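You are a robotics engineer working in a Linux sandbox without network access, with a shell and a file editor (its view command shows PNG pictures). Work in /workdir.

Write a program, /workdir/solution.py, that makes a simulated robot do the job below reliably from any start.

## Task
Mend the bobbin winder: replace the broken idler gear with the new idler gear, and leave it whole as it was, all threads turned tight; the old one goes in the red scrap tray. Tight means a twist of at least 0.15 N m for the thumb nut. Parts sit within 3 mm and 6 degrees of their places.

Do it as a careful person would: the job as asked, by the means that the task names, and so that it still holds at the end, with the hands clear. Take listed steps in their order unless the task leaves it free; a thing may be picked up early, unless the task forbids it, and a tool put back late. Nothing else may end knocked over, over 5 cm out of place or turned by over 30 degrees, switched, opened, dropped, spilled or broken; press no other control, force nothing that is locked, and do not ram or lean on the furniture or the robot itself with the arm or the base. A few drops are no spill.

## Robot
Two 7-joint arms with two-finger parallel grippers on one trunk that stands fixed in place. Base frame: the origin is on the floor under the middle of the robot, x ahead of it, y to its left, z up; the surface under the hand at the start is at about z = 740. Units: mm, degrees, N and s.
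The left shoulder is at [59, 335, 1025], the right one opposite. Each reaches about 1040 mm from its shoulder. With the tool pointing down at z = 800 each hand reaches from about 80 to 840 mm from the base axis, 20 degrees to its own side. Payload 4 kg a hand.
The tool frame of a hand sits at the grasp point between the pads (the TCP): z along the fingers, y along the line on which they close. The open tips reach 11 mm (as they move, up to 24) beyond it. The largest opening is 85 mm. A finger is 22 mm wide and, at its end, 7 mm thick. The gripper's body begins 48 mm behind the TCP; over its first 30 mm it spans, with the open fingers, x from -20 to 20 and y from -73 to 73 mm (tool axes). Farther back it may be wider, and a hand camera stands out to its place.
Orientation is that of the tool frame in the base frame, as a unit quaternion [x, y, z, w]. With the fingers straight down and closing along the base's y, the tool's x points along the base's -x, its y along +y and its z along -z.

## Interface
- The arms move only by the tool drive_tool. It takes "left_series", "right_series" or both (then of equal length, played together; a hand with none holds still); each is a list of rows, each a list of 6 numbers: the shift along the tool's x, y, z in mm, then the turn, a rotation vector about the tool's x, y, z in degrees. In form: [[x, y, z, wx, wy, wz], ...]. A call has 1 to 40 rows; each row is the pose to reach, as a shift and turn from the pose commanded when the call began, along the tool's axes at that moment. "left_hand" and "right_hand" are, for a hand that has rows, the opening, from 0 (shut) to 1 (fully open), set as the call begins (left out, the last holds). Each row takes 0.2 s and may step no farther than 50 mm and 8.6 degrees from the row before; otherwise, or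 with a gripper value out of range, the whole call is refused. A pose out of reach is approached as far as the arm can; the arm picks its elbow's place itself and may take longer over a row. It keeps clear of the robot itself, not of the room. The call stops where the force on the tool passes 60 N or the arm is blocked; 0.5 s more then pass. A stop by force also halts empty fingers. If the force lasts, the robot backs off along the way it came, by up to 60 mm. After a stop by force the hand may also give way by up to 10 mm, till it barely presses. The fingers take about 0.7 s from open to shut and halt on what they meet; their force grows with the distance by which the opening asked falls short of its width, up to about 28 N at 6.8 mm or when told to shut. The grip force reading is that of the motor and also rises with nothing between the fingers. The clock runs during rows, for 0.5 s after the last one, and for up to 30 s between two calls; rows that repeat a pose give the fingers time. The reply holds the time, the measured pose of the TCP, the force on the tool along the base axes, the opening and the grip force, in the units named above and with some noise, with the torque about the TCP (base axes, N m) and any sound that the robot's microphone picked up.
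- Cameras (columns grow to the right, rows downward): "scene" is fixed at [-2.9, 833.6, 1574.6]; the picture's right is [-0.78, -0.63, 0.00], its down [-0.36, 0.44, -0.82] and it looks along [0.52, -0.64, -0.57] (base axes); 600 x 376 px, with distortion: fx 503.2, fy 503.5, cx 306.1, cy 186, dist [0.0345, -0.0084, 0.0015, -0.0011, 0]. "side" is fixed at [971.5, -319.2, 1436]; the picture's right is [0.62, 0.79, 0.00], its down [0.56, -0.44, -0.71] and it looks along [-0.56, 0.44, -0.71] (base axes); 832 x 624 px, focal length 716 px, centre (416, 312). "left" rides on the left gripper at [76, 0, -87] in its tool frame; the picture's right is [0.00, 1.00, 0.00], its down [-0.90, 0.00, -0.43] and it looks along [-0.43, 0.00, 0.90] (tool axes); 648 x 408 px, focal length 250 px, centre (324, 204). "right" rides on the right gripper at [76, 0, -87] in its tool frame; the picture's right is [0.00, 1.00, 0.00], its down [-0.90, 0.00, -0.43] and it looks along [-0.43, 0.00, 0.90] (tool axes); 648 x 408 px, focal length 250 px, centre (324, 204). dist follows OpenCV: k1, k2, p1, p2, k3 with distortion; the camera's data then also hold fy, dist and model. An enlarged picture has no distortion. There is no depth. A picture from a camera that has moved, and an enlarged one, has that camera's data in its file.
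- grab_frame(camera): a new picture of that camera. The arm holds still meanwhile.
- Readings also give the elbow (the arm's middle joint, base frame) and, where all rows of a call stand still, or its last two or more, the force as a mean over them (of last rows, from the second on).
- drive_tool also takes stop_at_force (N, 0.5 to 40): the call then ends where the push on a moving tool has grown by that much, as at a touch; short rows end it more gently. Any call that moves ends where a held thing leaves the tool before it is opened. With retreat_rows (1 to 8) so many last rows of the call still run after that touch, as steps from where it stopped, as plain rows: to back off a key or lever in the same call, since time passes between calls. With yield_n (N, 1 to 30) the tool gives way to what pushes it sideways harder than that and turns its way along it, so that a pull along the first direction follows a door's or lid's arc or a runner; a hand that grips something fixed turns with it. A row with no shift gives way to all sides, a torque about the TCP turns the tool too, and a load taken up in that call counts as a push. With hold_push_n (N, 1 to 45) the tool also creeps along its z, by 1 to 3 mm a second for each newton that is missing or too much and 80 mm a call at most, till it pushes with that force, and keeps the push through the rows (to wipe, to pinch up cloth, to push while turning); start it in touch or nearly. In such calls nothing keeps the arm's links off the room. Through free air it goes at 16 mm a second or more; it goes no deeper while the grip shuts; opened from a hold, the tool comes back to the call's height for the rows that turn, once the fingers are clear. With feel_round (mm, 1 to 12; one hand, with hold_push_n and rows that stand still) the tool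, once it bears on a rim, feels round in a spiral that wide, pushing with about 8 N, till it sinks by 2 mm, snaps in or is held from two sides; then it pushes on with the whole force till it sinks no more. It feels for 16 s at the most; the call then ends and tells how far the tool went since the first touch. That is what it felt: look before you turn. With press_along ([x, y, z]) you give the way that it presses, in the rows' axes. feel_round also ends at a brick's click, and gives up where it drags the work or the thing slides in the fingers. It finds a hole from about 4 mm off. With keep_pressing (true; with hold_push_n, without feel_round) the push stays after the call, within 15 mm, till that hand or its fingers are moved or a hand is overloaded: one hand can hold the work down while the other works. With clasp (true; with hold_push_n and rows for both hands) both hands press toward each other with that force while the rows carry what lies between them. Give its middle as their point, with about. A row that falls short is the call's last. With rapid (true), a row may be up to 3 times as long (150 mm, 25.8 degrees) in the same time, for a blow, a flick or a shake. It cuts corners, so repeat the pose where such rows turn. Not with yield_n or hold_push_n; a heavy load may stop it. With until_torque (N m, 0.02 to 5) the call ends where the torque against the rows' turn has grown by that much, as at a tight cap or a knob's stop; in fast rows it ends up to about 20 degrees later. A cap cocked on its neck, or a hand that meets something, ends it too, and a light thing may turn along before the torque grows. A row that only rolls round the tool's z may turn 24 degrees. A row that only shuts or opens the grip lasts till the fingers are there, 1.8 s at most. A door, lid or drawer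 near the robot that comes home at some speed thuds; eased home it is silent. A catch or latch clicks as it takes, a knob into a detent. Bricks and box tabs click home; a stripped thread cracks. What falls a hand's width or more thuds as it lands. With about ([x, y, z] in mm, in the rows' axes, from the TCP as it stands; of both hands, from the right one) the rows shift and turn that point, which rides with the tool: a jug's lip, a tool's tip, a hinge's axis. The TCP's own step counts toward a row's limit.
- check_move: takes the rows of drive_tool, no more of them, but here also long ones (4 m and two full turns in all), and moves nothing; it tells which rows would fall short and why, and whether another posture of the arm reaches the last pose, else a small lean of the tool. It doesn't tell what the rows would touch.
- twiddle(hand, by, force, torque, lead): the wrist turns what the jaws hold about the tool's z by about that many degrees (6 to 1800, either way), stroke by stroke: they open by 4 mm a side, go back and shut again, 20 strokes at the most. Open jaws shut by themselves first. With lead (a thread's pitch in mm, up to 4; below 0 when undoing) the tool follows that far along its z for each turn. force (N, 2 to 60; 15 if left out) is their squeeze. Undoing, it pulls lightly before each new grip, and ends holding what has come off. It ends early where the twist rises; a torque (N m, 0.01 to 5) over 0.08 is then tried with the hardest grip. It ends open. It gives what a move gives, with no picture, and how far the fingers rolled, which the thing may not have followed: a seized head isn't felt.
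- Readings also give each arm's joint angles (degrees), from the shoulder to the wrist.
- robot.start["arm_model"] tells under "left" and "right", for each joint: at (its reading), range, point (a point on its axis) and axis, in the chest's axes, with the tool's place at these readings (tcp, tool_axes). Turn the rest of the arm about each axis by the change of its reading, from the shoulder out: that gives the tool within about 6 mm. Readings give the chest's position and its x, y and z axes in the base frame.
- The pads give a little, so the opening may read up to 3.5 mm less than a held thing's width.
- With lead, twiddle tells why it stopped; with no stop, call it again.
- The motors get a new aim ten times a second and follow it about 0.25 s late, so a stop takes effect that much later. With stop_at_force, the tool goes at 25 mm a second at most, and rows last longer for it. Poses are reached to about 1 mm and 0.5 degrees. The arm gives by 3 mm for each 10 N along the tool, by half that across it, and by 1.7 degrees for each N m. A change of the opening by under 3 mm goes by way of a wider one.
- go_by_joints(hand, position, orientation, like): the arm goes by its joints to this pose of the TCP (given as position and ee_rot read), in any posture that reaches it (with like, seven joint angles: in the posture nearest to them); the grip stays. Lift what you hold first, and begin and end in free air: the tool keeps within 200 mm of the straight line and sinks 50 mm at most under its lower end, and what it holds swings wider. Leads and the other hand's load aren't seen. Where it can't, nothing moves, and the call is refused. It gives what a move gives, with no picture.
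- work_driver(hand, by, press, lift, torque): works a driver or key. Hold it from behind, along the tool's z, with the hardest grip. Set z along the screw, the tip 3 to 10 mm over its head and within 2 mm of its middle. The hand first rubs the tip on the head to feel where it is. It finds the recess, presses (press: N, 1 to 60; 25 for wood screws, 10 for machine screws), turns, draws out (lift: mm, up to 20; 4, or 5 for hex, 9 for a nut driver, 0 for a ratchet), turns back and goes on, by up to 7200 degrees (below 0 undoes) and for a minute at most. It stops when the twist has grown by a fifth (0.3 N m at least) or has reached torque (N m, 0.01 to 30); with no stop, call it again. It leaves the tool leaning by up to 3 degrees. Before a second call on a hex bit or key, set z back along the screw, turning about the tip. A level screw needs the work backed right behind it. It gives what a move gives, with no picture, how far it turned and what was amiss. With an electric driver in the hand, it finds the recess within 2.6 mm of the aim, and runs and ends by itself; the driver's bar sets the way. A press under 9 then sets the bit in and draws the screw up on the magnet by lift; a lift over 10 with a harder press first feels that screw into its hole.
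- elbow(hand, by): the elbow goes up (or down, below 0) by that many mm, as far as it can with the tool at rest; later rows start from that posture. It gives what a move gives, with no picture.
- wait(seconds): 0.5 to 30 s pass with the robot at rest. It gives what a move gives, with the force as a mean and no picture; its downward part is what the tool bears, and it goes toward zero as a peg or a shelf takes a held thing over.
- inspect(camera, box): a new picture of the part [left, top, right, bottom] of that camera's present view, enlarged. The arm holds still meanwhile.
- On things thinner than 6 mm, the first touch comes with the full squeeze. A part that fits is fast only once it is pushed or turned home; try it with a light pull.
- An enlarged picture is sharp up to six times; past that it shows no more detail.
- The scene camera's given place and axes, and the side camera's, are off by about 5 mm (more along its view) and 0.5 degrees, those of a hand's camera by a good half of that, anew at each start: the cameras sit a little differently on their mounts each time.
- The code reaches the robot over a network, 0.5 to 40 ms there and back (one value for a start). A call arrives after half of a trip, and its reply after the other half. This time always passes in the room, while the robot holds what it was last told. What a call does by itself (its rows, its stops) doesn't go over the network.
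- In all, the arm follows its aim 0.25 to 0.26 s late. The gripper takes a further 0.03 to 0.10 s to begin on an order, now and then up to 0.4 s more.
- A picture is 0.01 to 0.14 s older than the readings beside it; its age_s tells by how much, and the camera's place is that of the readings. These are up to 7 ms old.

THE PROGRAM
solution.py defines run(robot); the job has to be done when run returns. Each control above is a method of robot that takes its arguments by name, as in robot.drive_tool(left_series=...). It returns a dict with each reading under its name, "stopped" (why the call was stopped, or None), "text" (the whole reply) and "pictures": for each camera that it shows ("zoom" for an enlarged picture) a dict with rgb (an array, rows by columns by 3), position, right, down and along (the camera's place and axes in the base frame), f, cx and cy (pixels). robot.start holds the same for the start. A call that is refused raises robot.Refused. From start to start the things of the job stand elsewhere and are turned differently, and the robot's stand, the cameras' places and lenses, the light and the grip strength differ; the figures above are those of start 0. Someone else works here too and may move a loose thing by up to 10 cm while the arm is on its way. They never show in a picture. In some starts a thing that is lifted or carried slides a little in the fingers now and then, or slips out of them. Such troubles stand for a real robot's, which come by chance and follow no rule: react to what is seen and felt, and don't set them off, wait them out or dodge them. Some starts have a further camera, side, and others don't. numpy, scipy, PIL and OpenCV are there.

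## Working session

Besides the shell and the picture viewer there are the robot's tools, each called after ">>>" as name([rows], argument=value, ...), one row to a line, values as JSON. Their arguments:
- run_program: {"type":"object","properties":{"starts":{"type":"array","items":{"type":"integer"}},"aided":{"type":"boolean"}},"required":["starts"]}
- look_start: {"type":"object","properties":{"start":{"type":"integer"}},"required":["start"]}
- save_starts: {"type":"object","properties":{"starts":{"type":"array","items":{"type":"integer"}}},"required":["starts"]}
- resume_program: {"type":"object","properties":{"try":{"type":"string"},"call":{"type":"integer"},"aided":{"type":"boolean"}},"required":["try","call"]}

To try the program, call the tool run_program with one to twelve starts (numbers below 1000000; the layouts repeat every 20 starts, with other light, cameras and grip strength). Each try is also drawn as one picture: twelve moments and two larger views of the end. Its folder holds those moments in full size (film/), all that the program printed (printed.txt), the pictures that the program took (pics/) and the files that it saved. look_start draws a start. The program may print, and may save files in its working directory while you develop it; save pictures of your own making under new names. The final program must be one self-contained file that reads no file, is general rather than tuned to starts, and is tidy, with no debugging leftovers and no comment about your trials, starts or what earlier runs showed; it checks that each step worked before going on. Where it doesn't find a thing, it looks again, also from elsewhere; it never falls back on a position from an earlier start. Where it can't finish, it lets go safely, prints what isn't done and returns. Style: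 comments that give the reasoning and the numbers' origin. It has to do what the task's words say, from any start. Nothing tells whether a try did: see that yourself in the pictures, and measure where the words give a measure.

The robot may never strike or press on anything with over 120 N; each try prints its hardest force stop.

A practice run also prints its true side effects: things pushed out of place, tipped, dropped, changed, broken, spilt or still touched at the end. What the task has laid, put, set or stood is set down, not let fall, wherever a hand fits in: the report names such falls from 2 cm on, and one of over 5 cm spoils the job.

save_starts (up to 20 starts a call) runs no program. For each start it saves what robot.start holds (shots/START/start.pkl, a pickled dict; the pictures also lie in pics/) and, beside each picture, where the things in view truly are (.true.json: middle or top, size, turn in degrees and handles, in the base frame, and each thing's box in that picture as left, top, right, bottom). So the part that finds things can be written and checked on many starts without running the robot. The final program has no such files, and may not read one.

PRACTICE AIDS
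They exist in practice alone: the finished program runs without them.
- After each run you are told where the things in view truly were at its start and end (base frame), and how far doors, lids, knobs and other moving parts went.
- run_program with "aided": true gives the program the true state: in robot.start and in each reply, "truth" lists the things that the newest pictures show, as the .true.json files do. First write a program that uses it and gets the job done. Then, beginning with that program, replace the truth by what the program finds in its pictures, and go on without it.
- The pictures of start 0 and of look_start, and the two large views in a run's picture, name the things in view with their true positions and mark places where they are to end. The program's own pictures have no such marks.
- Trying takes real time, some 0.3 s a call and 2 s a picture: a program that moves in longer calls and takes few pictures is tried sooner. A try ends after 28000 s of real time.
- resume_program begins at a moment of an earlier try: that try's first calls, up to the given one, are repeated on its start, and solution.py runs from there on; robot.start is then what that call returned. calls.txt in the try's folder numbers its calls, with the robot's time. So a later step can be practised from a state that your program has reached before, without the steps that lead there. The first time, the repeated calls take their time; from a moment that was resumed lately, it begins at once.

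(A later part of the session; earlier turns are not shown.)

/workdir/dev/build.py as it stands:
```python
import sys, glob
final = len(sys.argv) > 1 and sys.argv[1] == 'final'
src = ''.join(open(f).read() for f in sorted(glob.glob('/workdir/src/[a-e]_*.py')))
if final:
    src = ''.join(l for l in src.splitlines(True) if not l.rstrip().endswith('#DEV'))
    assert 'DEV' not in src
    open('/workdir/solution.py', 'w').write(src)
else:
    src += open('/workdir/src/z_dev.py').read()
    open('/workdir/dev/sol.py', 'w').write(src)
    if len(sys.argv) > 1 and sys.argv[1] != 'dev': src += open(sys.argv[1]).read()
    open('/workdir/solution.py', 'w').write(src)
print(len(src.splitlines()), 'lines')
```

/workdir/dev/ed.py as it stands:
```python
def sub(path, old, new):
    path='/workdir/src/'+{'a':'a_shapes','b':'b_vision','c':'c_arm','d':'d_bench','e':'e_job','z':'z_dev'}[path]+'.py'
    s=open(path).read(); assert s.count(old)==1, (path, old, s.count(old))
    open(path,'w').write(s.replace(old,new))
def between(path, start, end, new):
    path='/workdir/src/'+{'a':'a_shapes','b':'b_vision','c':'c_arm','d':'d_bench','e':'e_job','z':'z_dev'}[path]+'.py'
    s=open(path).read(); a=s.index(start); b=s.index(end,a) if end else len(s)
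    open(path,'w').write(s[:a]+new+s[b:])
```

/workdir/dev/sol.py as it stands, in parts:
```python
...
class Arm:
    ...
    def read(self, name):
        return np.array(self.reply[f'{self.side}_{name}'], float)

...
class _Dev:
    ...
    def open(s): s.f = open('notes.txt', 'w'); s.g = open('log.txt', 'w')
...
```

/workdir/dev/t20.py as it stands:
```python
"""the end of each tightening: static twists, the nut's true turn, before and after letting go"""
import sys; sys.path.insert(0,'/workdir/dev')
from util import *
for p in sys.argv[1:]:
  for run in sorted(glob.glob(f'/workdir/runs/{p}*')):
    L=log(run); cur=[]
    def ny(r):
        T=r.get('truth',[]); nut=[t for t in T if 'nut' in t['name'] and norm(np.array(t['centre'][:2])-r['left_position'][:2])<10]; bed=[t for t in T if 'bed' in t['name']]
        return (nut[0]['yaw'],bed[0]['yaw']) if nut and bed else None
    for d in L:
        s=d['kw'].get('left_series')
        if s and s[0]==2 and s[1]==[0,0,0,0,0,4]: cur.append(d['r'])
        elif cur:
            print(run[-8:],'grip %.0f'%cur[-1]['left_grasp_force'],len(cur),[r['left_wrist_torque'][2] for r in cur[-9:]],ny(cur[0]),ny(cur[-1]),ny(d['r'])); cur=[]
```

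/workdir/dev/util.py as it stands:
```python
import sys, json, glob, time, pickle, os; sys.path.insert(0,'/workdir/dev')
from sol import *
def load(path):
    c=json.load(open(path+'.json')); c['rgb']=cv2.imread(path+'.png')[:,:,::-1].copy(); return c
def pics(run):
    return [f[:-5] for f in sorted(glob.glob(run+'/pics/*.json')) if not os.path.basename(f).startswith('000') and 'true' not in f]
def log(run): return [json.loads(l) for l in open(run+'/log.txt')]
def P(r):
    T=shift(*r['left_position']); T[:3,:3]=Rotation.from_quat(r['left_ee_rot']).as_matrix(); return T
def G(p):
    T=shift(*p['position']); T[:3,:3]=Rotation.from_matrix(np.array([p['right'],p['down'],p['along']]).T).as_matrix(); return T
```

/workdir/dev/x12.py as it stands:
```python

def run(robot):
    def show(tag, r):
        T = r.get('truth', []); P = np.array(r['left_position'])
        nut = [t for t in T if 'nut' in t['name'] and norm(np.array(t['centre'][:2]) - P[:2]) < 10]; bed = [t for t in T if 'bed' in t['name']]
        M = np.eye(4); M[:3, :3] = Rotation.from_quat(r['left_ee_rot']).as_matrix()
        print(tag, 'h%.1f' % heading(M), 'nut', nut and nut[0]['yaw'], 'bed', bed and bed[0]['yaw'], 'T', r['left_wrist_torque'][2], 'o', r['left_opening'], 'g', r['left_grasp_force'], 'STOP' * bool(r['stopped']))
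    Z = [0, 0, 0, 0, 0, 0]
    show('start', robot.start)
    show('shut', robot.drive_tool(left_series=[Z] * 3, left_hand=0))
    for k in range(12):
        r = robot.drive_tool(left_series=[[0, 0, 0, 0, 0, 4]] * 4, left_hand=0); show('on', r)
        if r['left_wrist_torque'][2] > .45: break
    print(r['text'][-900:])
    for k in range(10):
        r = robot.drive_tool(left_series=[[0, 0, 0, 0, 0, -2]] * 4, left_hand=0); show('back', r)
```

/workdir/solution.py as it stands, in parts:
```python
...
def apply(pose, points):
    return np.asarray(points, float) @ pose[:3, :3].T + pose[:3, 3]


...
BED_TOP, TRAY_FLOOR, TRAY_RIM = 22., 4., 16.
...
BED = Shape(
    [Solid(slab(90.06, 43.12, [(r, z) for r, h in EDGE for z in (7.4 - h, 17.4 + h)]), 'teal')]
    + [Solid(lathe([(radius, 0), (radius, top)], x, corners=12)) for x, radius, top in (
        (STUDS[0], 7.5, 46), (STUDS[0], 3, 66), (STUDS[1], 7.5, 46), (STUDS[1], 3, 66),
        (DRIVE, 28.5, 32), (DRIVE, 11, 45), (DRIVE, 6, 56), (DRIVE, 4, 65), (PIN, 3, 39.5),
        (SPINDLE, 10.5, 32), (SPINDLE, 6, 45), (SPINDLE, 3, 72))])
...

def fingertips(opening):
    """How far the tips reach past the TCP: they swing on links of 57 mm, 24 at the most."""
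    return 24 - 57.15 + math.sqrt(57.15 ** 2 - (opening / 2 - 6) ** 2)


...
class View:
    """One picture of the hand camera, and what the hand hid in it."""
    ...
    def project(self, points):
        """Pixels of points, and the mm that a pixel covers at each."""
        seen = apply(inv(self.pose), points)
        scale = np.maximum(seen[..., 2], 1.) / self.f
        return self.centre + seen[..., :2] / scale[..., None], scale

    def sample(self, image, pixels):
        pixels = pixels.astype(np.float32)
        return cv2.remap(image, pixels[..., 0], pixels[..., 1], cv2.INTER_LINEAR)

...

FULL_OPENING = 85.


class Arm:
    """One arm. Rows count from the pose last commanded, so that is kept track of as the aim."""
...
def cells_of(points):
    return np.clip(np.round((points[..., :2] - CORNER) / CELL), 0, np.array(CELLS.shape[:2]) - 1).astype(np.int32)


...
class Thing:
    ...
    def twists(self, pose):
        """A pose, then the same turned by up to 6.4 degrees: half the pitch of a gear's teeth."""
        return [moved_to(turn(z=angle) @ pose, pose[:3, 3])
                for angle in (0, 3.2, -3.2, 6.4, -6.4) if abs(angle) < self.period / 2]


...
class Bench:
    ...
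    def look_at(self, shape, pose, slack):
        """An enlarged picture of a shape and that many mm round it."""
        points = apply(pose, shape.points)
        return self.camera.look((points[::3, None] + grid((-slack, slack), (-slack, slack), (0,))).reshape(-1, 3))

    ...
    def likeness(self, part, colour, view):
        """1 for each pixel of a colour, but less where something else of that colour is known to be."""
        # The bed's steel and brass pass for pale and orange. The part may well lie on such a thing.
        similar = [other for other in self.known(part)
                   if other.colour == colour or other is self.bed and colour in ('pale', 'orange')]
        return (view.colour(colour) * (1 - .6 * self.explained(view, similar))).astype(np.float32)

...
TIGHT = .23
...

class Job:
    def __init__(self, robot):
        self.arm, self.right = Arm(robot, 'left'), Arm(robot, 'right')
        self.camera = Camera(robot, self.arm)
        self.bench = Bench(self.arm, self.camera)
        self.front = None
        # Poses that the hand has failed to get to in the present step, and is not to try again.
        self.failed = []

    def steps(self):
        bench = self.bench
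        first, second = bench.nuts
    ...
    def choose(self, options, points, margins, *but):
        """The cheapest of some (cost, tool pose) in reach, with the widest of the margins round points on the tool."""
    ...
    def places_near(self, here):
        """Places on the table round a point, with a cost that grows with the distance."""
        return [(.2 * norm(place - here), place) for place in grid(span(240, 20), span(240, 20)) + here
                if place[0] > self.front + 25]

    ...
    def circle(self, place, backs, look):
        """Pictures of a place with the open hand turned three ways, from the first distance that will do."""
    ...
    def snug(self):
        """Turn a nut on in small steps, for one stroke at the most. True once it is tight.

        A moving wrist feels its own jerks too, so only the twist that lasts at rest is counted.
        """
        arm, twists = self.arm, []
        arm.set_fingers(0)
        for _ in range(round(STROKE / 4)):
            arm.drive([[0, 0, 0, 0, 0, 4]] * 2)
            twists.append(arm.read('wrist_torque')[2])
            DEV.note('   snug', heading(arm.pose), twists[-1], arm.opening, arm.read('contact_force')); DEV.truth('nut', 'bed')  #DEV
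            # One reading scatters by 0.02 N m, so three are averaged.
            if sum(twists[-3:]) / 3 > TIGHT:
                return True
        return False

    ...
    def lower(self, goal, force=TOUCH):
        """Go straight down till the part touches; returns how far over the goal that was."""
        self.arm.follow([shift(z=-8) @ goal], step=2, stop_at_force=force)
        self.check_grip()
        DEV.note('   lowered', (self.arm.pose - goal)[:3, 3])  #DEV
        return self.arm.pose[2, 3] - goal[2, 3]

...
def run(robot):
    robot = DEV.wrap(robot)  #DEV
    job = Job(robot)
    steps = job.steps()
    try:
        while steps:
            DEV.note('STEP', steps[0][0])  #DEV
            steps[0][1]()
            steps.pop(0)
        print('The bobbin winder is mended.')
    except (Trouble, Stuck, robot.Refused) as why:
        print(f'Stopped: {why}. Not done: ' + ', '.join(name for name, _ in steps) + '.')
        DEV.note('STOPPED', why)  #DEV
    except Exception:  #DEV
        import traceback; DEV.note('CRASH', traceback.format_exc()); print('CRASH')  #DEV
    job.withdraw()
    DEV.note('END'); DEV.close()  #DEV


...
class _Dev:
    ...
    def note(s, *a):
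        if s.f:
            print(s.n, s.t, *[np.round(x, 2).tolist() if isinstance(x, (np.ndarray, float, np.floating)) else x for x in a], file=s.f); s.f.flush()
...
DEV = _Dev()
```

>>> run_program(starts=[114,157,158], aided=true)

```text
start 114: the program ran to its end; ended at 730 s after 426 calls; force stops 0; side effects: none; picture: runs/028_start114/film.png
truly, at the start (base frame, mm): bobbin winder bed middle [320.0, 106.0, 773.0], turned -136.0 degrees; drive gear middle [345.0, 130.0, 784.0], turned -136.0 degrees; spindle gear middle [289.0, 76.0, 787.0], turned -136.0 degrees; idler gear middle [427.0, 285.0, 751.0], turned -57.0 degrees; bridge plate middle [321.0, 107.0, 790.0], turned -136.0 degrees; thumb nut middle [375.0, 159.0, 802.0], turned -136.0 degrees; thumb nut middle [266.0, 54.0, 802.0], turned -136.0 degrees; crank middle [333.0, 142.0, 820.0], turned -136.0 degrees; broken idler gear middle [310.0, 97.0, 773.0], turned -136.0 degrees; red scrap tray top [500.0, 121.0, 744.0], turned -9.0 degrees; spares dish middle [387.0, 418.0, 748.0], turned -96.0 degrees; bobbin winder leaflet middle [696.0, 185.0, 873.0], turned -96.0 degrees; scrap tray middle [500.0, 121.0, 748.0], turned 171.0 degrees
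truly, at the end (base frame, mm): bobbin winder bed middle [319.0, 107.0, 773.0], turned -136.0 degrees; drive gear middle [344.0, 132.0, 784.0], turned -136.0 degrees; spindle gear middle [288.0, 78.0, 787.0], turned -136.0 degrees; idler gear middle [309.0, 98.0, 773.0], turned -85.0 degrees; bridge plate middle [320.0, 109.0, 790.0], turned -136.0 degrees; thumb nut middle [375.0, 160.0, 802.0], turned 120.0 degrees; thumb nut middle [265.0, 55.0, 802.0], turned 34.0 degrees; crank middle [333.0, 144.0, 820.0], turned -137.0 degrees; broken idler gear middle [500.0, 120.0, 755.0], turned -120.0 degrees; red scrap tray top [500.0, 121.0, 744.0], turned -9.0 degrees; scrap tray middle [500.0, 121.0, 748.0], turned 171.0 degrees; spares dish middle [387.0, 418.0, 748.0], turned -96.0 degrees; bobbin winder leaflet middle [696.0, 185.0, 873.0], turned -96.0 degrees
The bobbin winder is mended.

start 157: the program ran to its end; ended at 686 s after 424 calls; force stops 0; side effects: none; picture: runs/028_start157/film.png
truly, at the start (base frame, mm): bobbin winder bed middle [495.0, 138.0, 773.0], turned -74.0 degrees; drive gear middle [485.0, 171.0, 784.0], turned -74.0 degrees; spindle gear middle [507.0, 97.0, 787.0], turned -74.0 degrees; idler gear middle [302.0, 144.0, 751.0], turned 74.0 degrees; bridge plate middle [495.0, 139.0, 790.0], turned -74.0 degrees; thumb nut middle [473.0, 212.0, 802.0], turned -74.0 degrees; thumb nut middle [516.0, 66.0, 802.0], turned -74.0 degrees; crank middle [469.0, 167.0, 820.0], turned -74.0 degrees; broken idler gear middle [498.0, 125.0, 773.0], turned -74.0 degrees; red scrap tray top [542.0, -137.0, 744.0], turned 81.0 degrees; scrap tray middle [542.0, -137.0, 748.0], turned -99.0 degrees; spares dish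 middle [459.0, 365.0, 748.0], turned -85.0 degrees; bobbin winder leaflet middle [725.0, 127.0, 873.0], turned -89.0 degrees
truly, at the end (base frame, mm): bobbin winder bed middle [493.0, 140.0, 773.0], turned -74.0 degrees; drive gear middle [485.0, 174.0, 784.0], turned -75.0 degrees; spindle gear middle [505.0, 99.0, 787.0], turned -74.0 degrees; idler gear middle [497.0, 128.0, 773.0], turned 54.0 degrees; bridge plate middle [493.0, 141.0, 790.0], turned -75.0 degrees; thumb nut middle [473.0, 215.0, 802.0], turned 173.0 degrees; thumb nut middle [514.0, 68.0, 802.0], turned 144.0 degrees; crank middle [468.0, 169.0, 820.0], turned -74.0 degrees; broken idler gear middle [543.0, -137.0, 755.0], turned -60.0 degrees; red scrap tray top [542.0, -137.0, 744.0], turned 81.0 degrees; bobbin winder leaflet middle [725.0, 127.0, 873.0], turned -89.0 degrees; spares dish middle [459.0, 365.0, 748.0], turned -85.0 degrees; scrap tray middle [542.0, -137.0, 748.0], turned -99.0 degrees
The bobbin winder is mended.

start 158: the program ran to its end; ended at 724 s after 416 calls; force stops 0; side effects: none; picture: runs/028_start158/film.png
truly, at the start (base frame, mm): bobbin winder bed middle [467.0, -63.0, 773.0], turned -89.0 degrees; drive gear middle [466.0, -28.0, 784.0], turned -89.0 degrees; spindle gear middle [468.0, -106.0, 787.0], turned -89.0 degrees; idler gear middle [432.0, 98.0, 751.0], turned 0.0 degrees; bridge plate middle [467.0, -62.0, 790.0], turned -89.0 degrees; thumb nut middle [466.0, 14.0, 802.0], turned -89.0 degrees; thumb nut middle [468.0, -138.0, 802.0], turned -89.0 degrees; crank middle [450.0, -29.0, 820.0], turned -89.0 degrees; broken idler gear middle [467.0, -76.0, 773.0], turned -89.0 degrees; red scrap tray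 top [582.0, -188.0, 744.0], turned 92.0 degrees; spares dish middle [497.0, 310.0, 748.0], turned -90.0 degrees; bobbin winder leaflet middle [777.0, 69.0, 873.0], turned -84.0 degrees; scrap tray middle [582.0, -188.0, 748.0], turned -88.0 degrees
truly, at the end (base frame, mm): bobbin winder bed middle [465.0, -62.0, 773.0], turned -89.0 degrees; drive gear middle [464.0, -28.0, 784.0], turned -89.0 degrees; spindle gear middle [466.0, -106.0, 787.0], turned -89.0 degrees; idler gear middle [465.0, -76.0, 773.0], turned 1.0 degrees; bridge plate middle [465.0, -62.0, 790.0], turned -89.0 degrees; thumb nut middle [463.0, 15.0, 802.0], turned 149.0 degrees; thumb nut middle [466.0, -137.0, 802.0], turned 35.0 degrees; crank middle [447.0, -28.0, 820.0], turned -88.0 degrees; broken idler gear middle [580.0, -188.0, 755.0], turned -88.0 degrees; red scrap tray top [582.0, -188.0, 744.0], turned 92.0 degrees; scrap tray middle [582.0, -188.0, 748.0], turned -88.0 degrees; bobbin winder leaflet middle [777.0, 69.0, 873.0], turned -84.0 degrees; spares dish middle [497.0, 310.0, 748.0], turned -90.0 degrees
The bobbin winder is mended.
```

```bash
cd /workdir; python3 dev/t20.py 028; grep -h "screw\|stopped in row . (left hand): the torque" runs/028*/notes.txt | grep -B1 -A1 stopped | cut -c1-140 | head -20
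```

```text
start114 grip 27 10 [-0.01, 0.14, 0.06, 0.16, 0.18, 0.04, 0.11, 0.41, 0.3] (153.0, -136.0) (120.0, -136.0) (120.0, -136.0)
start114 grip 27 9 [0.08, 0.1, 0.14, 0.15, 0.15, 0.19, 0.22, 0.25, 0.35] (63.0, -136.0) (34.0, -136.0) (34.0, -136.0)
start157 grip 27 12 [0.04, 0.09, 0.11, 0.09, 0.2, 0.2, 0.29, 0.19, 0.34] (-145.0, -74.0) (173.0, -74.0) (173.0, -74.0)
start157 grip 27 8 [0.07, 0.01, 0.14, 0.02, 0.17, 0.09, 0.32, 0.35] (170.0, -74.0) (144.0, -74.0) (144.0, -74.0)
start158 grip 44 4 [0.22, 0.07, 0.27, 0.38] (161.0, -88.0) (150.0, -88.0) (150.0, -88.0)
start158 grip 45 9 [0.04, 0.07, 0.07, 0.15, 0.23, 0.07, 0.19, 0.33, 0.36] (65.0, -89.0) (35.0, -89.0) (35.0, -89.0)
```

```bash
cd /workdir; grep -n "confirm" runs/028_start114/notes.txt runs/028_start158/notes.txt | cut -c1-100; python3 - <<'E'
s=open('/workdir/dev/x12.py').read()
s=s[:s.index("    for k in range(12):")]+'''    for k in range(10):
        r = robot.drive_tool(left_series=[[0, 0, 0, 0, 0, 1.5]] * 5, left_hand=0); show('on', r)
        print('      then', [robot.wait(seconds=.5)['left_wrist_torque'][2] for _ in range(4)])
'''
open('/workdir/dev/x12.py','w').write(s)
E
python3 dev/build.py dev/x12.py
```

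```text
runs/028_start114/notes.txt:328:322 562.2    confirm True
runs/028_start114/notes.txt:408:405 702.7    confirm True
runs/028_start158/notes.txt:309:309 549.1    confirm True
runs/028_start158/notes.txt:391:397 698.6    confirm True
1867 lines
```

>>> resume_program(try="028_start114", call=321, aided=true)

```text
start 114: the program ran to its end; ended at 617 s after 51 calls; force stops 0; side effects: winder nut0 is still touched; picture: runs/029_start114/film.png
truly, at the start (base frame, mm): bobbin winder bed middle [320.0, 106.0, 773.0], turned -136.0 degrees; drive gear middle [345.0, 130.0, 784.0], turned -136.0 degrees; spindle gear middle [289.0, 76.0, 787.0], turned -136.0 degrees; idler gear middle [427.0, 285.0, 751.0], turned -57.0 degrees; bridge plate middle [321.0, 107.0, 790.0], turned -136.0 degrees; thumb nut middle [375.0, 159.0, 802.0], turned -136.0 degrees; thumb nut middle [266.0, 54.0, 802.0], turned -136.0 degrees; crank middle [333.0, 142.0, 820.0], turned -136.0 degrees; broken idler gear middle [310.0, 97.0, 773.0], turned -136.0 degrees; red scrap tray top [500.0, 121.0, 744.0], turned -9.0 degrees; spares dish middle [387.0, 418.0, 748.0], turned -96.0 degrees; bobbin winder leaflet middle [696.0, 185.0, 873.0], turned -96.0 degrees; scrap tray middle [500.0, 121.0, 748.0], turned 171.0 degrees
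truly, at the end (base frame, mm): bobbin winder bed middle [319.0, 107.0, 773.0], turned -136.0 degrees; drive gear middle [344.0, 132.0, 784.0], turned -136.0 degrees; spindle gear middle [288.0, 77.0, 787.0], turned -135.0 degrees; idler gear middle [310.0, 98.0, 773.0], turned -84.0 degrees; bridge plate middle [320.0, 109.0, 790.0], turned -136.0 degrees; thumb nut middle [374.0, 161.0, 802.0], turned 113.0 degrees; thumb nut middle [264.0, -43.0, 748.0], turned 64.0 degrees; crank middle [353.0, 279.0, 757.0], turned 164.0 degrees; broken idler gear middle [500.0, 120.0, 755.0], turned -120.0 degrees; red scrap tray top [500.0, 121.0, 744.0], turned -9.0 degrees; scrap tray middle [500.0, 121.0, 748.0], turned 171.0 degrees; spares dish middle [387.0, 418.0, 748.0], turned -96.0 degrees; bobbin winder leaflet middle [696.0, 185.0, 873.0], turned -96.0 degrees
start h-129.9 nut 120.0 bed -136.0 T 0.33 o 22.5 g 26.8 
shut h-130.3 nut 120.0 bed -136.0 T 0.2 o 22.5 g 27.2 
on h-131.6 nut 119.0 bed -136.0 T 0.33 o 22.5 g 26.9 
      then [0.09, 0.05, 0.07, 0.15]
on h-133.0 nut 118.0 bed -136.0 T 0.2 o 22.7 g 26.6 
      then [0.06, 0.18, 0.07, 0.06]
on h-134.6 nut 117.0 bed -136.0 T 0.43 o 22.7 g 26.8 
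      then [0.21, 0.16, 0.12, 0.19]
on h-136.0 nut 116.0 bed -136.0 T 0.3 o 22.7 g 27.6 
      then [0.12, 0.16, 0.11, 0.07]
on h-137.7 nut 116.0 bed -136.0 T 0.26 o 22.7 g 26.7 
      then [0.21, 0.07, 0.17, 0.06]
on h-139.0 nut 115.0 bed -136.0 T 0.29 o 23.1 g 27.0 
      then [0.28, 0.1, 0.16, 0.17]
on h-140.4 nut 114.0 bed -136.0 T 0.26 o 23.1 g 26.6 
      then [0.14, 0.16, 0.11, 0.12]
on h-142.4 nut 114.0 bed -136.0 T 0.27 o 23.1 g 26.9 
      then [0.2, 0.21, 0.08, 0.16]
on h-143.6 nut 113.0 bed -136.0 T 0.24 o 23.1 g 26.3 
      then [0.15, 0.24, 0.13, 0.17]
on h-145.2 nut 113.0 bed -136.0 T 0.24 o 23.7 g 26.4 
      then [0.23, 0.2, 0.16, 0.15]
```

>>> resume_program(try="028_start158", call=308, aided=true)

```text
start 158: the program ran to its end; ended at 605 s after 51 calls; force stops 0; side effects: winder nut0 is still touched; picture: runs/030_start158/film.png
truly, at the start (base frame, mm): bobbin winder bed middle [467.0, -63.0, 773.0], turned -89.0 degrees; drive gear middle [466.0, -28.0, 784.0], turned -89.0 degrees; spindle gear middle [468.0, -106.0, 787.0], turned -89.0 degrees; idler gear middle [432.0, 98.0, 751.0], turned 0.0 degrees; bridge plate middle [467.0, -62.0, 790.0], turned -89.0 degrees; thumb nut middle [466.0, 14.0, 802.0], turned -89.0 degrees; thumb nut middle [468.0, -138.0, 802.0], turned -89.0 degrees; crank middle [450.0, -29.0, 820.0], turned -89.0 degrees; broken idler gear middle [467.0, -76.0, 773.0], turned -89.0 degrees; red scrap tray top [582.0, -188.0, 744.0], turned 92.0 degrees; spares dish middle [497.0, 310.0, 748.0], turned -90.0 degrees; bobbin winder leaflet middle [777.0, 69.0, 873.0], turned -84.0 degrees; scrap tray middle [582.0, -188.0, 748.0], turned -88.0 degrees
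truly, at the end (base frame, mm): bobbin winder bed middle [465.0, -62.0, 773.0], turned -88.0 degrees; drive gear middle [464.0, -27.0, 784.0], turned -89.0 degrees; spindle gear middle [466.0, -105.0, 787.0], turned -89.0 degrees; idler gear middle [465.0, -75.0, 773.0], turned 1.0 degrees; bridge plate middle [465.0, -62.0, 790.0], turned -88.0 degrees; thumb nut middle [463.0, 15.0, 802.0], turned 131.0 degrees; thumb nut middle [469.0, -218.0, 748.0], turned 64.0 degrees; crank middle [573.0, -6.0, 757.0], turned -149.0 degrees; broken idler gear middle [580.0, -188.0, 755.0], turned -88.0 degrees; red scrap tray top [582.0, -188.0, 744.0], turned 92.0 degrees; scrap tray middle [582.0, -188.0, 748.0], turned -88.0 degrees; spares dish middle [497.0, 310.0, 748.0], turned -90.0 degrees; bobbin winder leaflet middle [777.0, 69.0, 873.0], turned -84.0 degrees
start h121.0 nut 150.0 bed -88.0 T 0.39 o 22.9 g 45.2 
shut h120.7 nut 149.0 bed -88.0 T 0.07 o 22.9 g 44.8 
on h119.3 nut 148.0 bed -88.0 T 0.29 o 22.9 g 44.6 
      then [0.18, 0.15, 0.09, 0.33]
on h117.6 nut 146.0 bed -88.0 T 0.32 o 22.9 g 44.7 
      then [0.25, 0.15, 0.07, 0.26]
on h116.2 nut 144.0 bed -88.0 T 0.27 o 22.9 g 44.7 
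      then [0.21, 0.11, 0.12, 0.25]
on h114.7 nut 143.0 bed -88.0 T 0.38 o 22.9 g 44.6 
      then [0.03, 0.21, 0.16, 0.09]
on h113.4 nut 141.0 bed -88.0 T 0.26 o 22.9 g 45.0 
      then [0.26, 0.12, 0.33, 0.22]
on h111.8 nut 139.0 bed -88.0 T 0.48 o 22.9 g 45.2 
      then [0.34, 0.22, 0.14, 0.36]
on h110.4 nut 137.0 bed -88.0 T 0.33 o 22.9 g 44.9 
      then [0.2, 0.22, 0.3, 0.25]
on h108.8 nut 135.0 bed -88.0 T 0.29 o 22.9 g 44.8 
      then [0.35, 0.21, 0.3, 0.16]
on h107.2 nut 133.0 bed -88.0 T 0.38 o 22.9 g 44.6 
      then [0.27, 0.16, 0.38, 0.14]
on h106.3 nut 132.0 bed -88.0 T 0.58 o 22.2 g 45.3 
      then [0.35, 0.32, 0.27, 0.33]
```

```bash
cd /workdir; cat > dev/t21.py <<'E'
"""twist against the angle past six turns, and the first undoing strokes"""
import sys; sys.path.insert(0,'/workdir/dev')
from util import *
for p in sys.argv[1:]:
  for run in sorted(glob.glob(f'/workdir/runs/{p}*')):
    L=log(run); n0=None; out=[]; prev=None
    def ny(r):
        T=r.get('truth',[]); nut=[t for t in T if 'nut' in t['name'] and norm(np.array(t['centre'][:2])-r['left_position'][:2])<10]; bed=[t for t in T if 'bed' in t['name']]
        return nut[0]['yaw']-bed[0]['yaw'] if nut and bed else None
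    for d in L:
        s=d['kw'].get('left_series'); r=d['r']
        if not s: continue
        snug=s[0]==2 and s[1]==[0,0,0,0,0,4]; scr='until_torque' in d['kw']
        if (scr or snug) and ny(r) is not None:
            if n0 is None: n0=prev; tot=0; last=prev
            step=(last-ny(r)+20)%360-20; tot+=step; last=ny(r)
            if tot>2060: out.append('%d:%.2f'%(tot-2160,r['left_wrist_torque'][2]))
        elif n0 is not None and s[1][2]<-30: print(run[-8:],' '.join(out)); n0=None; out=[]
        if ny(r) is not None: prev=ny(r)
E
python3 dev/t21.py 028 026 023 019
```

```text
start114 -94:0.01 -4:0.02 0:0.02 4:-0.01 8:0.14 12:0.06 16:0.16 19:0.18 23:0.04 26:0.11 30:0.41 33:0.30
start114 -89:0.00 1:0.01 5:0.08 9:0.10 13:0.14 17:0.15 20:0.15 23:0.19 27:0.22 30:0.25 34:0.35
start157 -14:0.05 -10:-0.06 -6:-0.02 -2:-0.01 2:0.04 6:0.09 10:0.11 14:0.09 17:0.20 21:0.20 25:0.29 28:0.19 32:0.34
start157 -87:0.00 3:0.04 7:0.07 11:0.01 15:0.14 19:0.02 23:0.17 26:0.09 30:0.32 33:0.35
start158 -79:0.03 12:0.15 17:0.22 20:0.07 24:0.27 28:0.38
start158 -91:-0.03 0:0.03 4:0.04 8:0.07 12:0.07 15:0.15 19:0.23 23:0.07 27:0.19 31:0.33 34:0.36
start156 -73:0.01 17:0.12 24:-0.11 23:-0.10
start156 -90:0.04 0:0.06 22:-0.14 20:-0.16
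start166 -99:0.03 -9:0.03 21:-0.19 26:0.02
start166 -86:0.04 5:0.06 21:-0.09 27:-0.16
start171 -12:0.07 21:-0.18 23:0.01
start171 -91:0.00 0:0.05 22:-0.14 20:-0.10
start172 -72:-0.01 19:0.25 24:-0.11 23:-0.12
start172 -84:0.01 6:0.10 20:-0.12 19:-0.19
start165 15:0.18 23:-0.22 23:-0.19
start165 -4:0.05 21:-0.23 24:-0.15Traceback (most recent call last):
  File "/workdir/dev/t21.py", line 19, in <module>
    if ny(r) is not None: prev=ny(r)
       ~~^^^
  File "/workdir/dev/t21.py", line 8, in ny
    T=r.get('truth',[]); nut=[t for t in T if 'nut' in t['name'] and norm(np.array(t['centre'][:2])-r['left_position'][:2])<10]; bed=[t for t in T if 'bed' in t['name']]
                                                                                                    ~^^^^^^^^^^^^^^^^^
KeyError: 'left_position'
```

```bash
cd /workdir; python3 dev/build.py final; awk 'length>120{print FILENAME": "FNR": "length": "$0}' solution.py; python3 -m pyflakes solution.py 2>&1 | head; python3 -m pycodestyle --max-line-length=120 solution.py 2>&1 | head -20; python3 - <<'E'
import re,ast
s=open('/workdir/solution.py').read()
t=ast.parse(s)
names=[n.name for n in ast.walk(t) if isinstance(n,(ast.FunctionDef,ast.ClassDef))]+[n.id for n in ast.walk(t) if isinstance(n,ast.Name) and isinstance(n.ctx,ast.Store)]+[n.attr for n in ast.walk(t) if isinstance(n,ast.Attribute) and isinstance(n.ctx,ast.Store)]+[a.asname or a.name for n in ast.walk(t) if isinstance(n,(ast.Import,ast.ImportFrom)) for a in n.names]
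for n in sorted(set(names)):
    if len(re.findall(r'\b'+n+r'\b',s))<2: print('once:',n)
for m in re.finditer(r'\n\n\n+(?=[ ])|\n\n\n\n+',s): print('blank at',s[:m.start()].count('\n'))
for f in ast.walk(t):
    if isinstance(f,ast.FunctionDef):
        st={n.id for n in ast.walk(f) if isinstance(n,ast.Name) and isinstance(n.ctx,ast.Store)}|{a.arg for a in f.args.args}; ld={n.id for n in ast.walk(f) if isinstance(n,ast.Name) and isinstance(n.ctx,ast.Load)}
        if st-ld-{'_','self'}: print(f.name,st-ld)
E
grep -n "#" solution.py | grep -v "^[0-9]*:# ---" | cut -d: -f2- | sed 's/^ *//' | head -120
```

```text
1751 lines
solution.py: 991: 124:             seen.append(view.sample(self.likeness(part, part.mark_colour, view), np.clip(view.project(cells)[0], -9, 9999)))
solution.py: 1000: 122:         return [place for place in places if 0 < place[2] - self.table < 85 and self.leaflet[tuple(cells_of(place))] < 20]
solution.py: 1024: 133:                                          apply(pose, part.shape.middle)) @ inv(middle) for pose in best for _ in range(5 + 4 * free)]
solution.py: 1286: 122:         spots = [(cost, (*place, bench.table + fingertips(0))) for cost, place in self.places_near(bench.bed.pose[:2, 3])]
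solution.py: 1352: 124:             views = self.circle(apply(bed.pose, (0, 0, BED_TOP)), (120, 150, 180), lambda: bench.look_at(BED, bed.pose, 12))
solution.py: 1630: 124:         pose = self.choose(options, np.vstack([points, later[apply(lie @ grip, later)[:, 2] > self.bench.table]]), (24, 12))
python3.13: No module named pyflakes
python3.13: No module named pycodestyle
# The sizes are those of this make of winder, as measured on its parts. A part's
# origin is the middle of its underside. The bed's x runs along the row of gears
# from the drive gear to the spindle.
# A tray as it stands in the way: a floor of 100 by 80 with four walls round it.
# From afar, or before it is known how it is turned, the teeth blur into a ring.
# Lying askew, it shows a side face, whose lower edge stands out more than its upper.
# The camera's housing, left out of the hand because it hides nothing from its own lens.
# The hand camera's nominal place on the tool, from the robot's description.
# The table's wood, the grey card for the white balance.
# Weights of red, green and blue by which a solid outdoes what is round it, and the least that
# it scores by them. With the tint 'any', a step of either sign in any colour counts as an edge.
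# How far (mm and degrees, one sigma) a fit may shift and turn a thing that lies still.
# From far off its height is left a little free, since the camera's is known to 3 mm only.
# cx and cy count from the picture's corner, array indices from the first pixel's middle.
# A sample every 4 pixels, 300 on a loop at the most.
# Under 4 levels a step is grain. A near weak edge may beat a far strong one.
# Where two colours blur into each other there is a thin line of a third.
# Neighbouring samples err alike, so each counts as good to 0.5 mm only.
# The wood fills most of the upper half of the first picture; the hand is in the lower.
# Enlarging more than six times shows nothing new.
# A stop or a push leaves the commanded pose where the tool got to.
# The table seen from above, in cells of 2 mm.
# The fingers open by this much more than what they grip: 4.5 mm on each side.
# At a greater slant the wrist would come within a hand's width of the table.
# Let go within this angle of its rest, a part's middle is still over its base, and it falls upright.
period = 180      # the turn after which it looks the same
sure = .5         # the share of its outline that has to be found
rest = np.eye(4)  # how it lies on a flat surface
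# The room to leave under it when it is carried, in case it slides and tips in the fingers.
# Whether it has left its seat yet, and whether the hand has it in other than the usual way.
# Nothing wider than the handle may come between the pads, and nothing at all up by the links.
strokes = 0  # how many it has been screwed on by
# The rough height that the task gives, till it is felt.
# The broken gear lacks some teeth, so less of its outline can be found.
# It stands at the back; white things behind the camera are walls.
# The fingers hide its corners, so it is taken as 50 mm wider on each side.
# The plate cuts the bed's colour in two, so patches near each other are joined.
# The bed's steel and brass pass for pale and orange. The part may well lie on such a thing.
# One view may miss it, behind the fingers or the winder.
# What falls seldom rolls farther than 150 mm.
# Most often it lies flat, so such a fit is given a start of 0.05.
# A loose part may have been knocked away by the fall, so only twins count: it is not to be taken for one.
# A long thing that has slid along its length still half fits where it was, so it is sought farther off.
# The holes leave a part some 0.4 mm of play on its pin.
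# A fit scatters along the line of sight, so only what moves in the picture counts.
# From 370 mm over the table the camera sees all that the arm can reach. The joint angles are
# the elbow-up posture there, and the right arm waits beside its shoulder, out of the way.
# From this far back a part lies in the middle of the picture, clear of the fingers.
# A nut rides on its thread's start 6 mm over its seat: six turns of 1 mm pitch, or 24 strokes.
# In a stroke of 90 degrees the open fingers keep 8 mm from the spindle, which stands 32 mm from a stud.
# Well over the 0.15 N m that the task asks for, and under the 0.28 at which a weak grip slips on a nut.
# A touch. The loose winder starts to slide at 5 N, so guarded moves stop short of that.
# Poses that the hand has failed to get to in the present step, and is not to try again.
# What lies askew rolls or topples at a touch.
# ---- getting about
# The arm lags and cuts corners, so it rises a row early and sinks a row late.
# Two still rows let the arm come to rest.
# Going by the joints, the tool may sink 50 mm and its load swing wide.
# Nothing that the fingers hold is thinner than the plate's 8 mm.
# ---- finding things
# The floor has the table's colour, so nothing is laid nearer than something already stands.
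# The winder stands loose, so it may have been shifted too.
# The plate's top edge lies 32 mm over the bed's, which tells the camera's tilt from its shift.
# The mount is off by some 3 mm and 0.3 degrees, says the robot's description.
# The teal edge can't be mistaken for another, so it is fitted first, from far off.
# ---- taking parts
# Lost from over its pin, it has most likely dropped back on that.
# What lies askew may not show from here, but it has just been measured from three sides.
# That is deep enough; the tips have met what the part lies on.
# The pads give, so the opening may read 3.5 mm less than the part's width.
# The pads push the part to the middle between them.
# It is snapped on. Pulled slowly, it comes off and leaves the winder standing.
# Only the plate and the gears overhang, so it is drawn away from their row.
# ---- the nuts' threads
# The pads lose a little of each stroke, so the first pull is tried two strokes late.
# One reading scatters by 0.02 N m, so three are averaged.
# The nut sinks by 0.25 mm a stroke; a little more keeps it on its thread.
# ---- putting parts down
# The hand leans best to its sides; toward or from the shoulder its wrist may have to flip.
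# An upright round part can be taken again from any side; else the next grip needs room too.
# The tray's floor is 100 by 80 and the gear 45 across.
# The spindle, the highest pin, ends at 72.
# A firmer push lets the pin's chamfer draw in what is up to 1 mm off.
```

```bash
cd /workdir; python3 - <<'E'
import sys; sys.path.insert(0,'/workdir/dev')
from ed import *
sub('d','''            seen.append(view.sample(self.likeness(part, part.mark_colour, view), np.clip(view.project(cells)[0], -9, 9999)))
''','''            pixels = np.clip(view.project(cells)[0], -9, 9999)
            seen.append(view.sample(self.likeness(part, part.mark_colour, view), pixels))
''')
sub('d','''        return [place for place in places if 0 < place[2] - self.table < 85 and self.leaflet[tuple(cells_of(place))] < 20]
''','''        return [place for place in places
                if 0 < place[2] - self.table < 85 and self.leaflet[tuple(cells_of(place))] < 20]
''')
sub('d','''                                         apply(pose, part.shape.middle)) @ inv(middle) for pose in best for _ in range(5 + 4 * free)]
''','''                                         apply(pose, part.shape.middle)) @ inv(middle)
                                for pose in best for _ in range(5 + 4 * free)]
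''')
sub('e','''        spots = [(cost, (*place, bench.table + fingertips(0))) for cost, place in self.places_near(bench.bed.pose[:2, 3])]
''','''        level = bench.table + fingertips(0)
        spots = [(cost, (*place, level)) for cost, place in self.places_near(bench.bed.pose[:2, 3])]
''')
sub('e','''            views = self.circle(apply(bed.pose, (0, 0, BED_TOP)), (120, 150, 180), lambda: bench.look_at(BED, bed.pose, 12))
''','''            middle = apply(bed.pose, (0, 0, BED_TOP))
            views = self.circle(middle, (120, 150, 180), lambda: bench.look_at(BED, bed.pose, 12))
''')
sub('e','''        pose = self.choose(options, np.vstack([points, later[apply(lie @ grip, later)[:, 2] > self.bench.table]]), (24, 12))
''','''        later = later[apply(lie @ grip, later)[:, 2] > self.bench.table]
        pose = self.choose(options, np.vstack([points, later]), (24, 12))
''')
sub('b','''        # The wood fills most of the upper half of the first picture; the hand is in the lower.
        self.wide = View(robot.start['pictures']['left'], self, 85)

    def balance(self):
''','''        # Kept for its lens data, to work out the box of an enlarged picture.
        self.wide = View(robot.start['pictures']['left'], self, FULL_OPENING)

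    def balance(self):
        """Take out the colour cast. From high up the wood fills the picture's upper half; the hand is in the lower."""
''')
sub('c','''FULL_OPENING = 85.


''','''''')
sub('a','''def fingertips(opening):''','''FULL_OPENING = 85.


def fingertips(opening):''')
sub('e','''class Job:
''','''class Job:
    """The steps of the repair. One that goes wrong raises Trouble and is tried again from what is then seen."""

''')
sub('e','''            if sum(twists[-3:]) / 3 > TIGHT:
''','''            if sum(twists[-3:]) / 3 > TIGHT:
                print(f'A thumb nut holds a twist of {max(twists[-3:]):.2f} N m.')
''')
sub('e','''    except (Trouble, Stuck, robot.Refused) as why:
        print(f'Stopped: {why}. Not done: ' + ', '.join(name for name, _ in steps) + '.')
        DEV.note('STOPPED', why)  #DEV
    except Exception:  #DEV
        import traceback; DEV.note('CRASH', traceback.format_exc()); print('CRASH')  #DEV
''','''    except Exception as why:
        # Whatever has ended the job, the hand still has to let go and get clear.
        print(f'Stopped: {why}. Not done: ' + ', '.join(name for name, _ in steps) + '.')
        import traceback; DEV.note('STOPPED', traceback.format_exc())  #DEV
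''')
E
python3 dev/build.py final; awk 'length>120{print FILENAME": "FNR": "length": "$0}' solution.py; grep -n -B4 -A4 "^FULL_OPENING\|- moving" solution.py; python3 -c "import solution"; rm -rf __pycache__
```

```text
1762 lines
219-     Solid(lathe([(4.5, 23.5), (7.1, 29.5), (8.3, 42), (5, 47.2)], y=-36, corners=24), 'any')],
220-    [(ring(10.2, 24.5), 1), (ring(10.2, 0), -1), (ring(4.3, 0), -1)])
221-
222-
223:FULL_OPENING = 85.
224-
225-
226-def fingertips(opening):
227-    """How far the tips reach past the TCP: they swing on links of 57 mm, 24 at the most."""
--
508-        self.arm.believe(view.tool)
509-        return view
510-
511-
512:# ---------------------------------------------------------------- moving
513-
514-class Arm:
515-    """One arm. Rows count from the pose last commanded, so that is kept track of as the aim."""
516-
```

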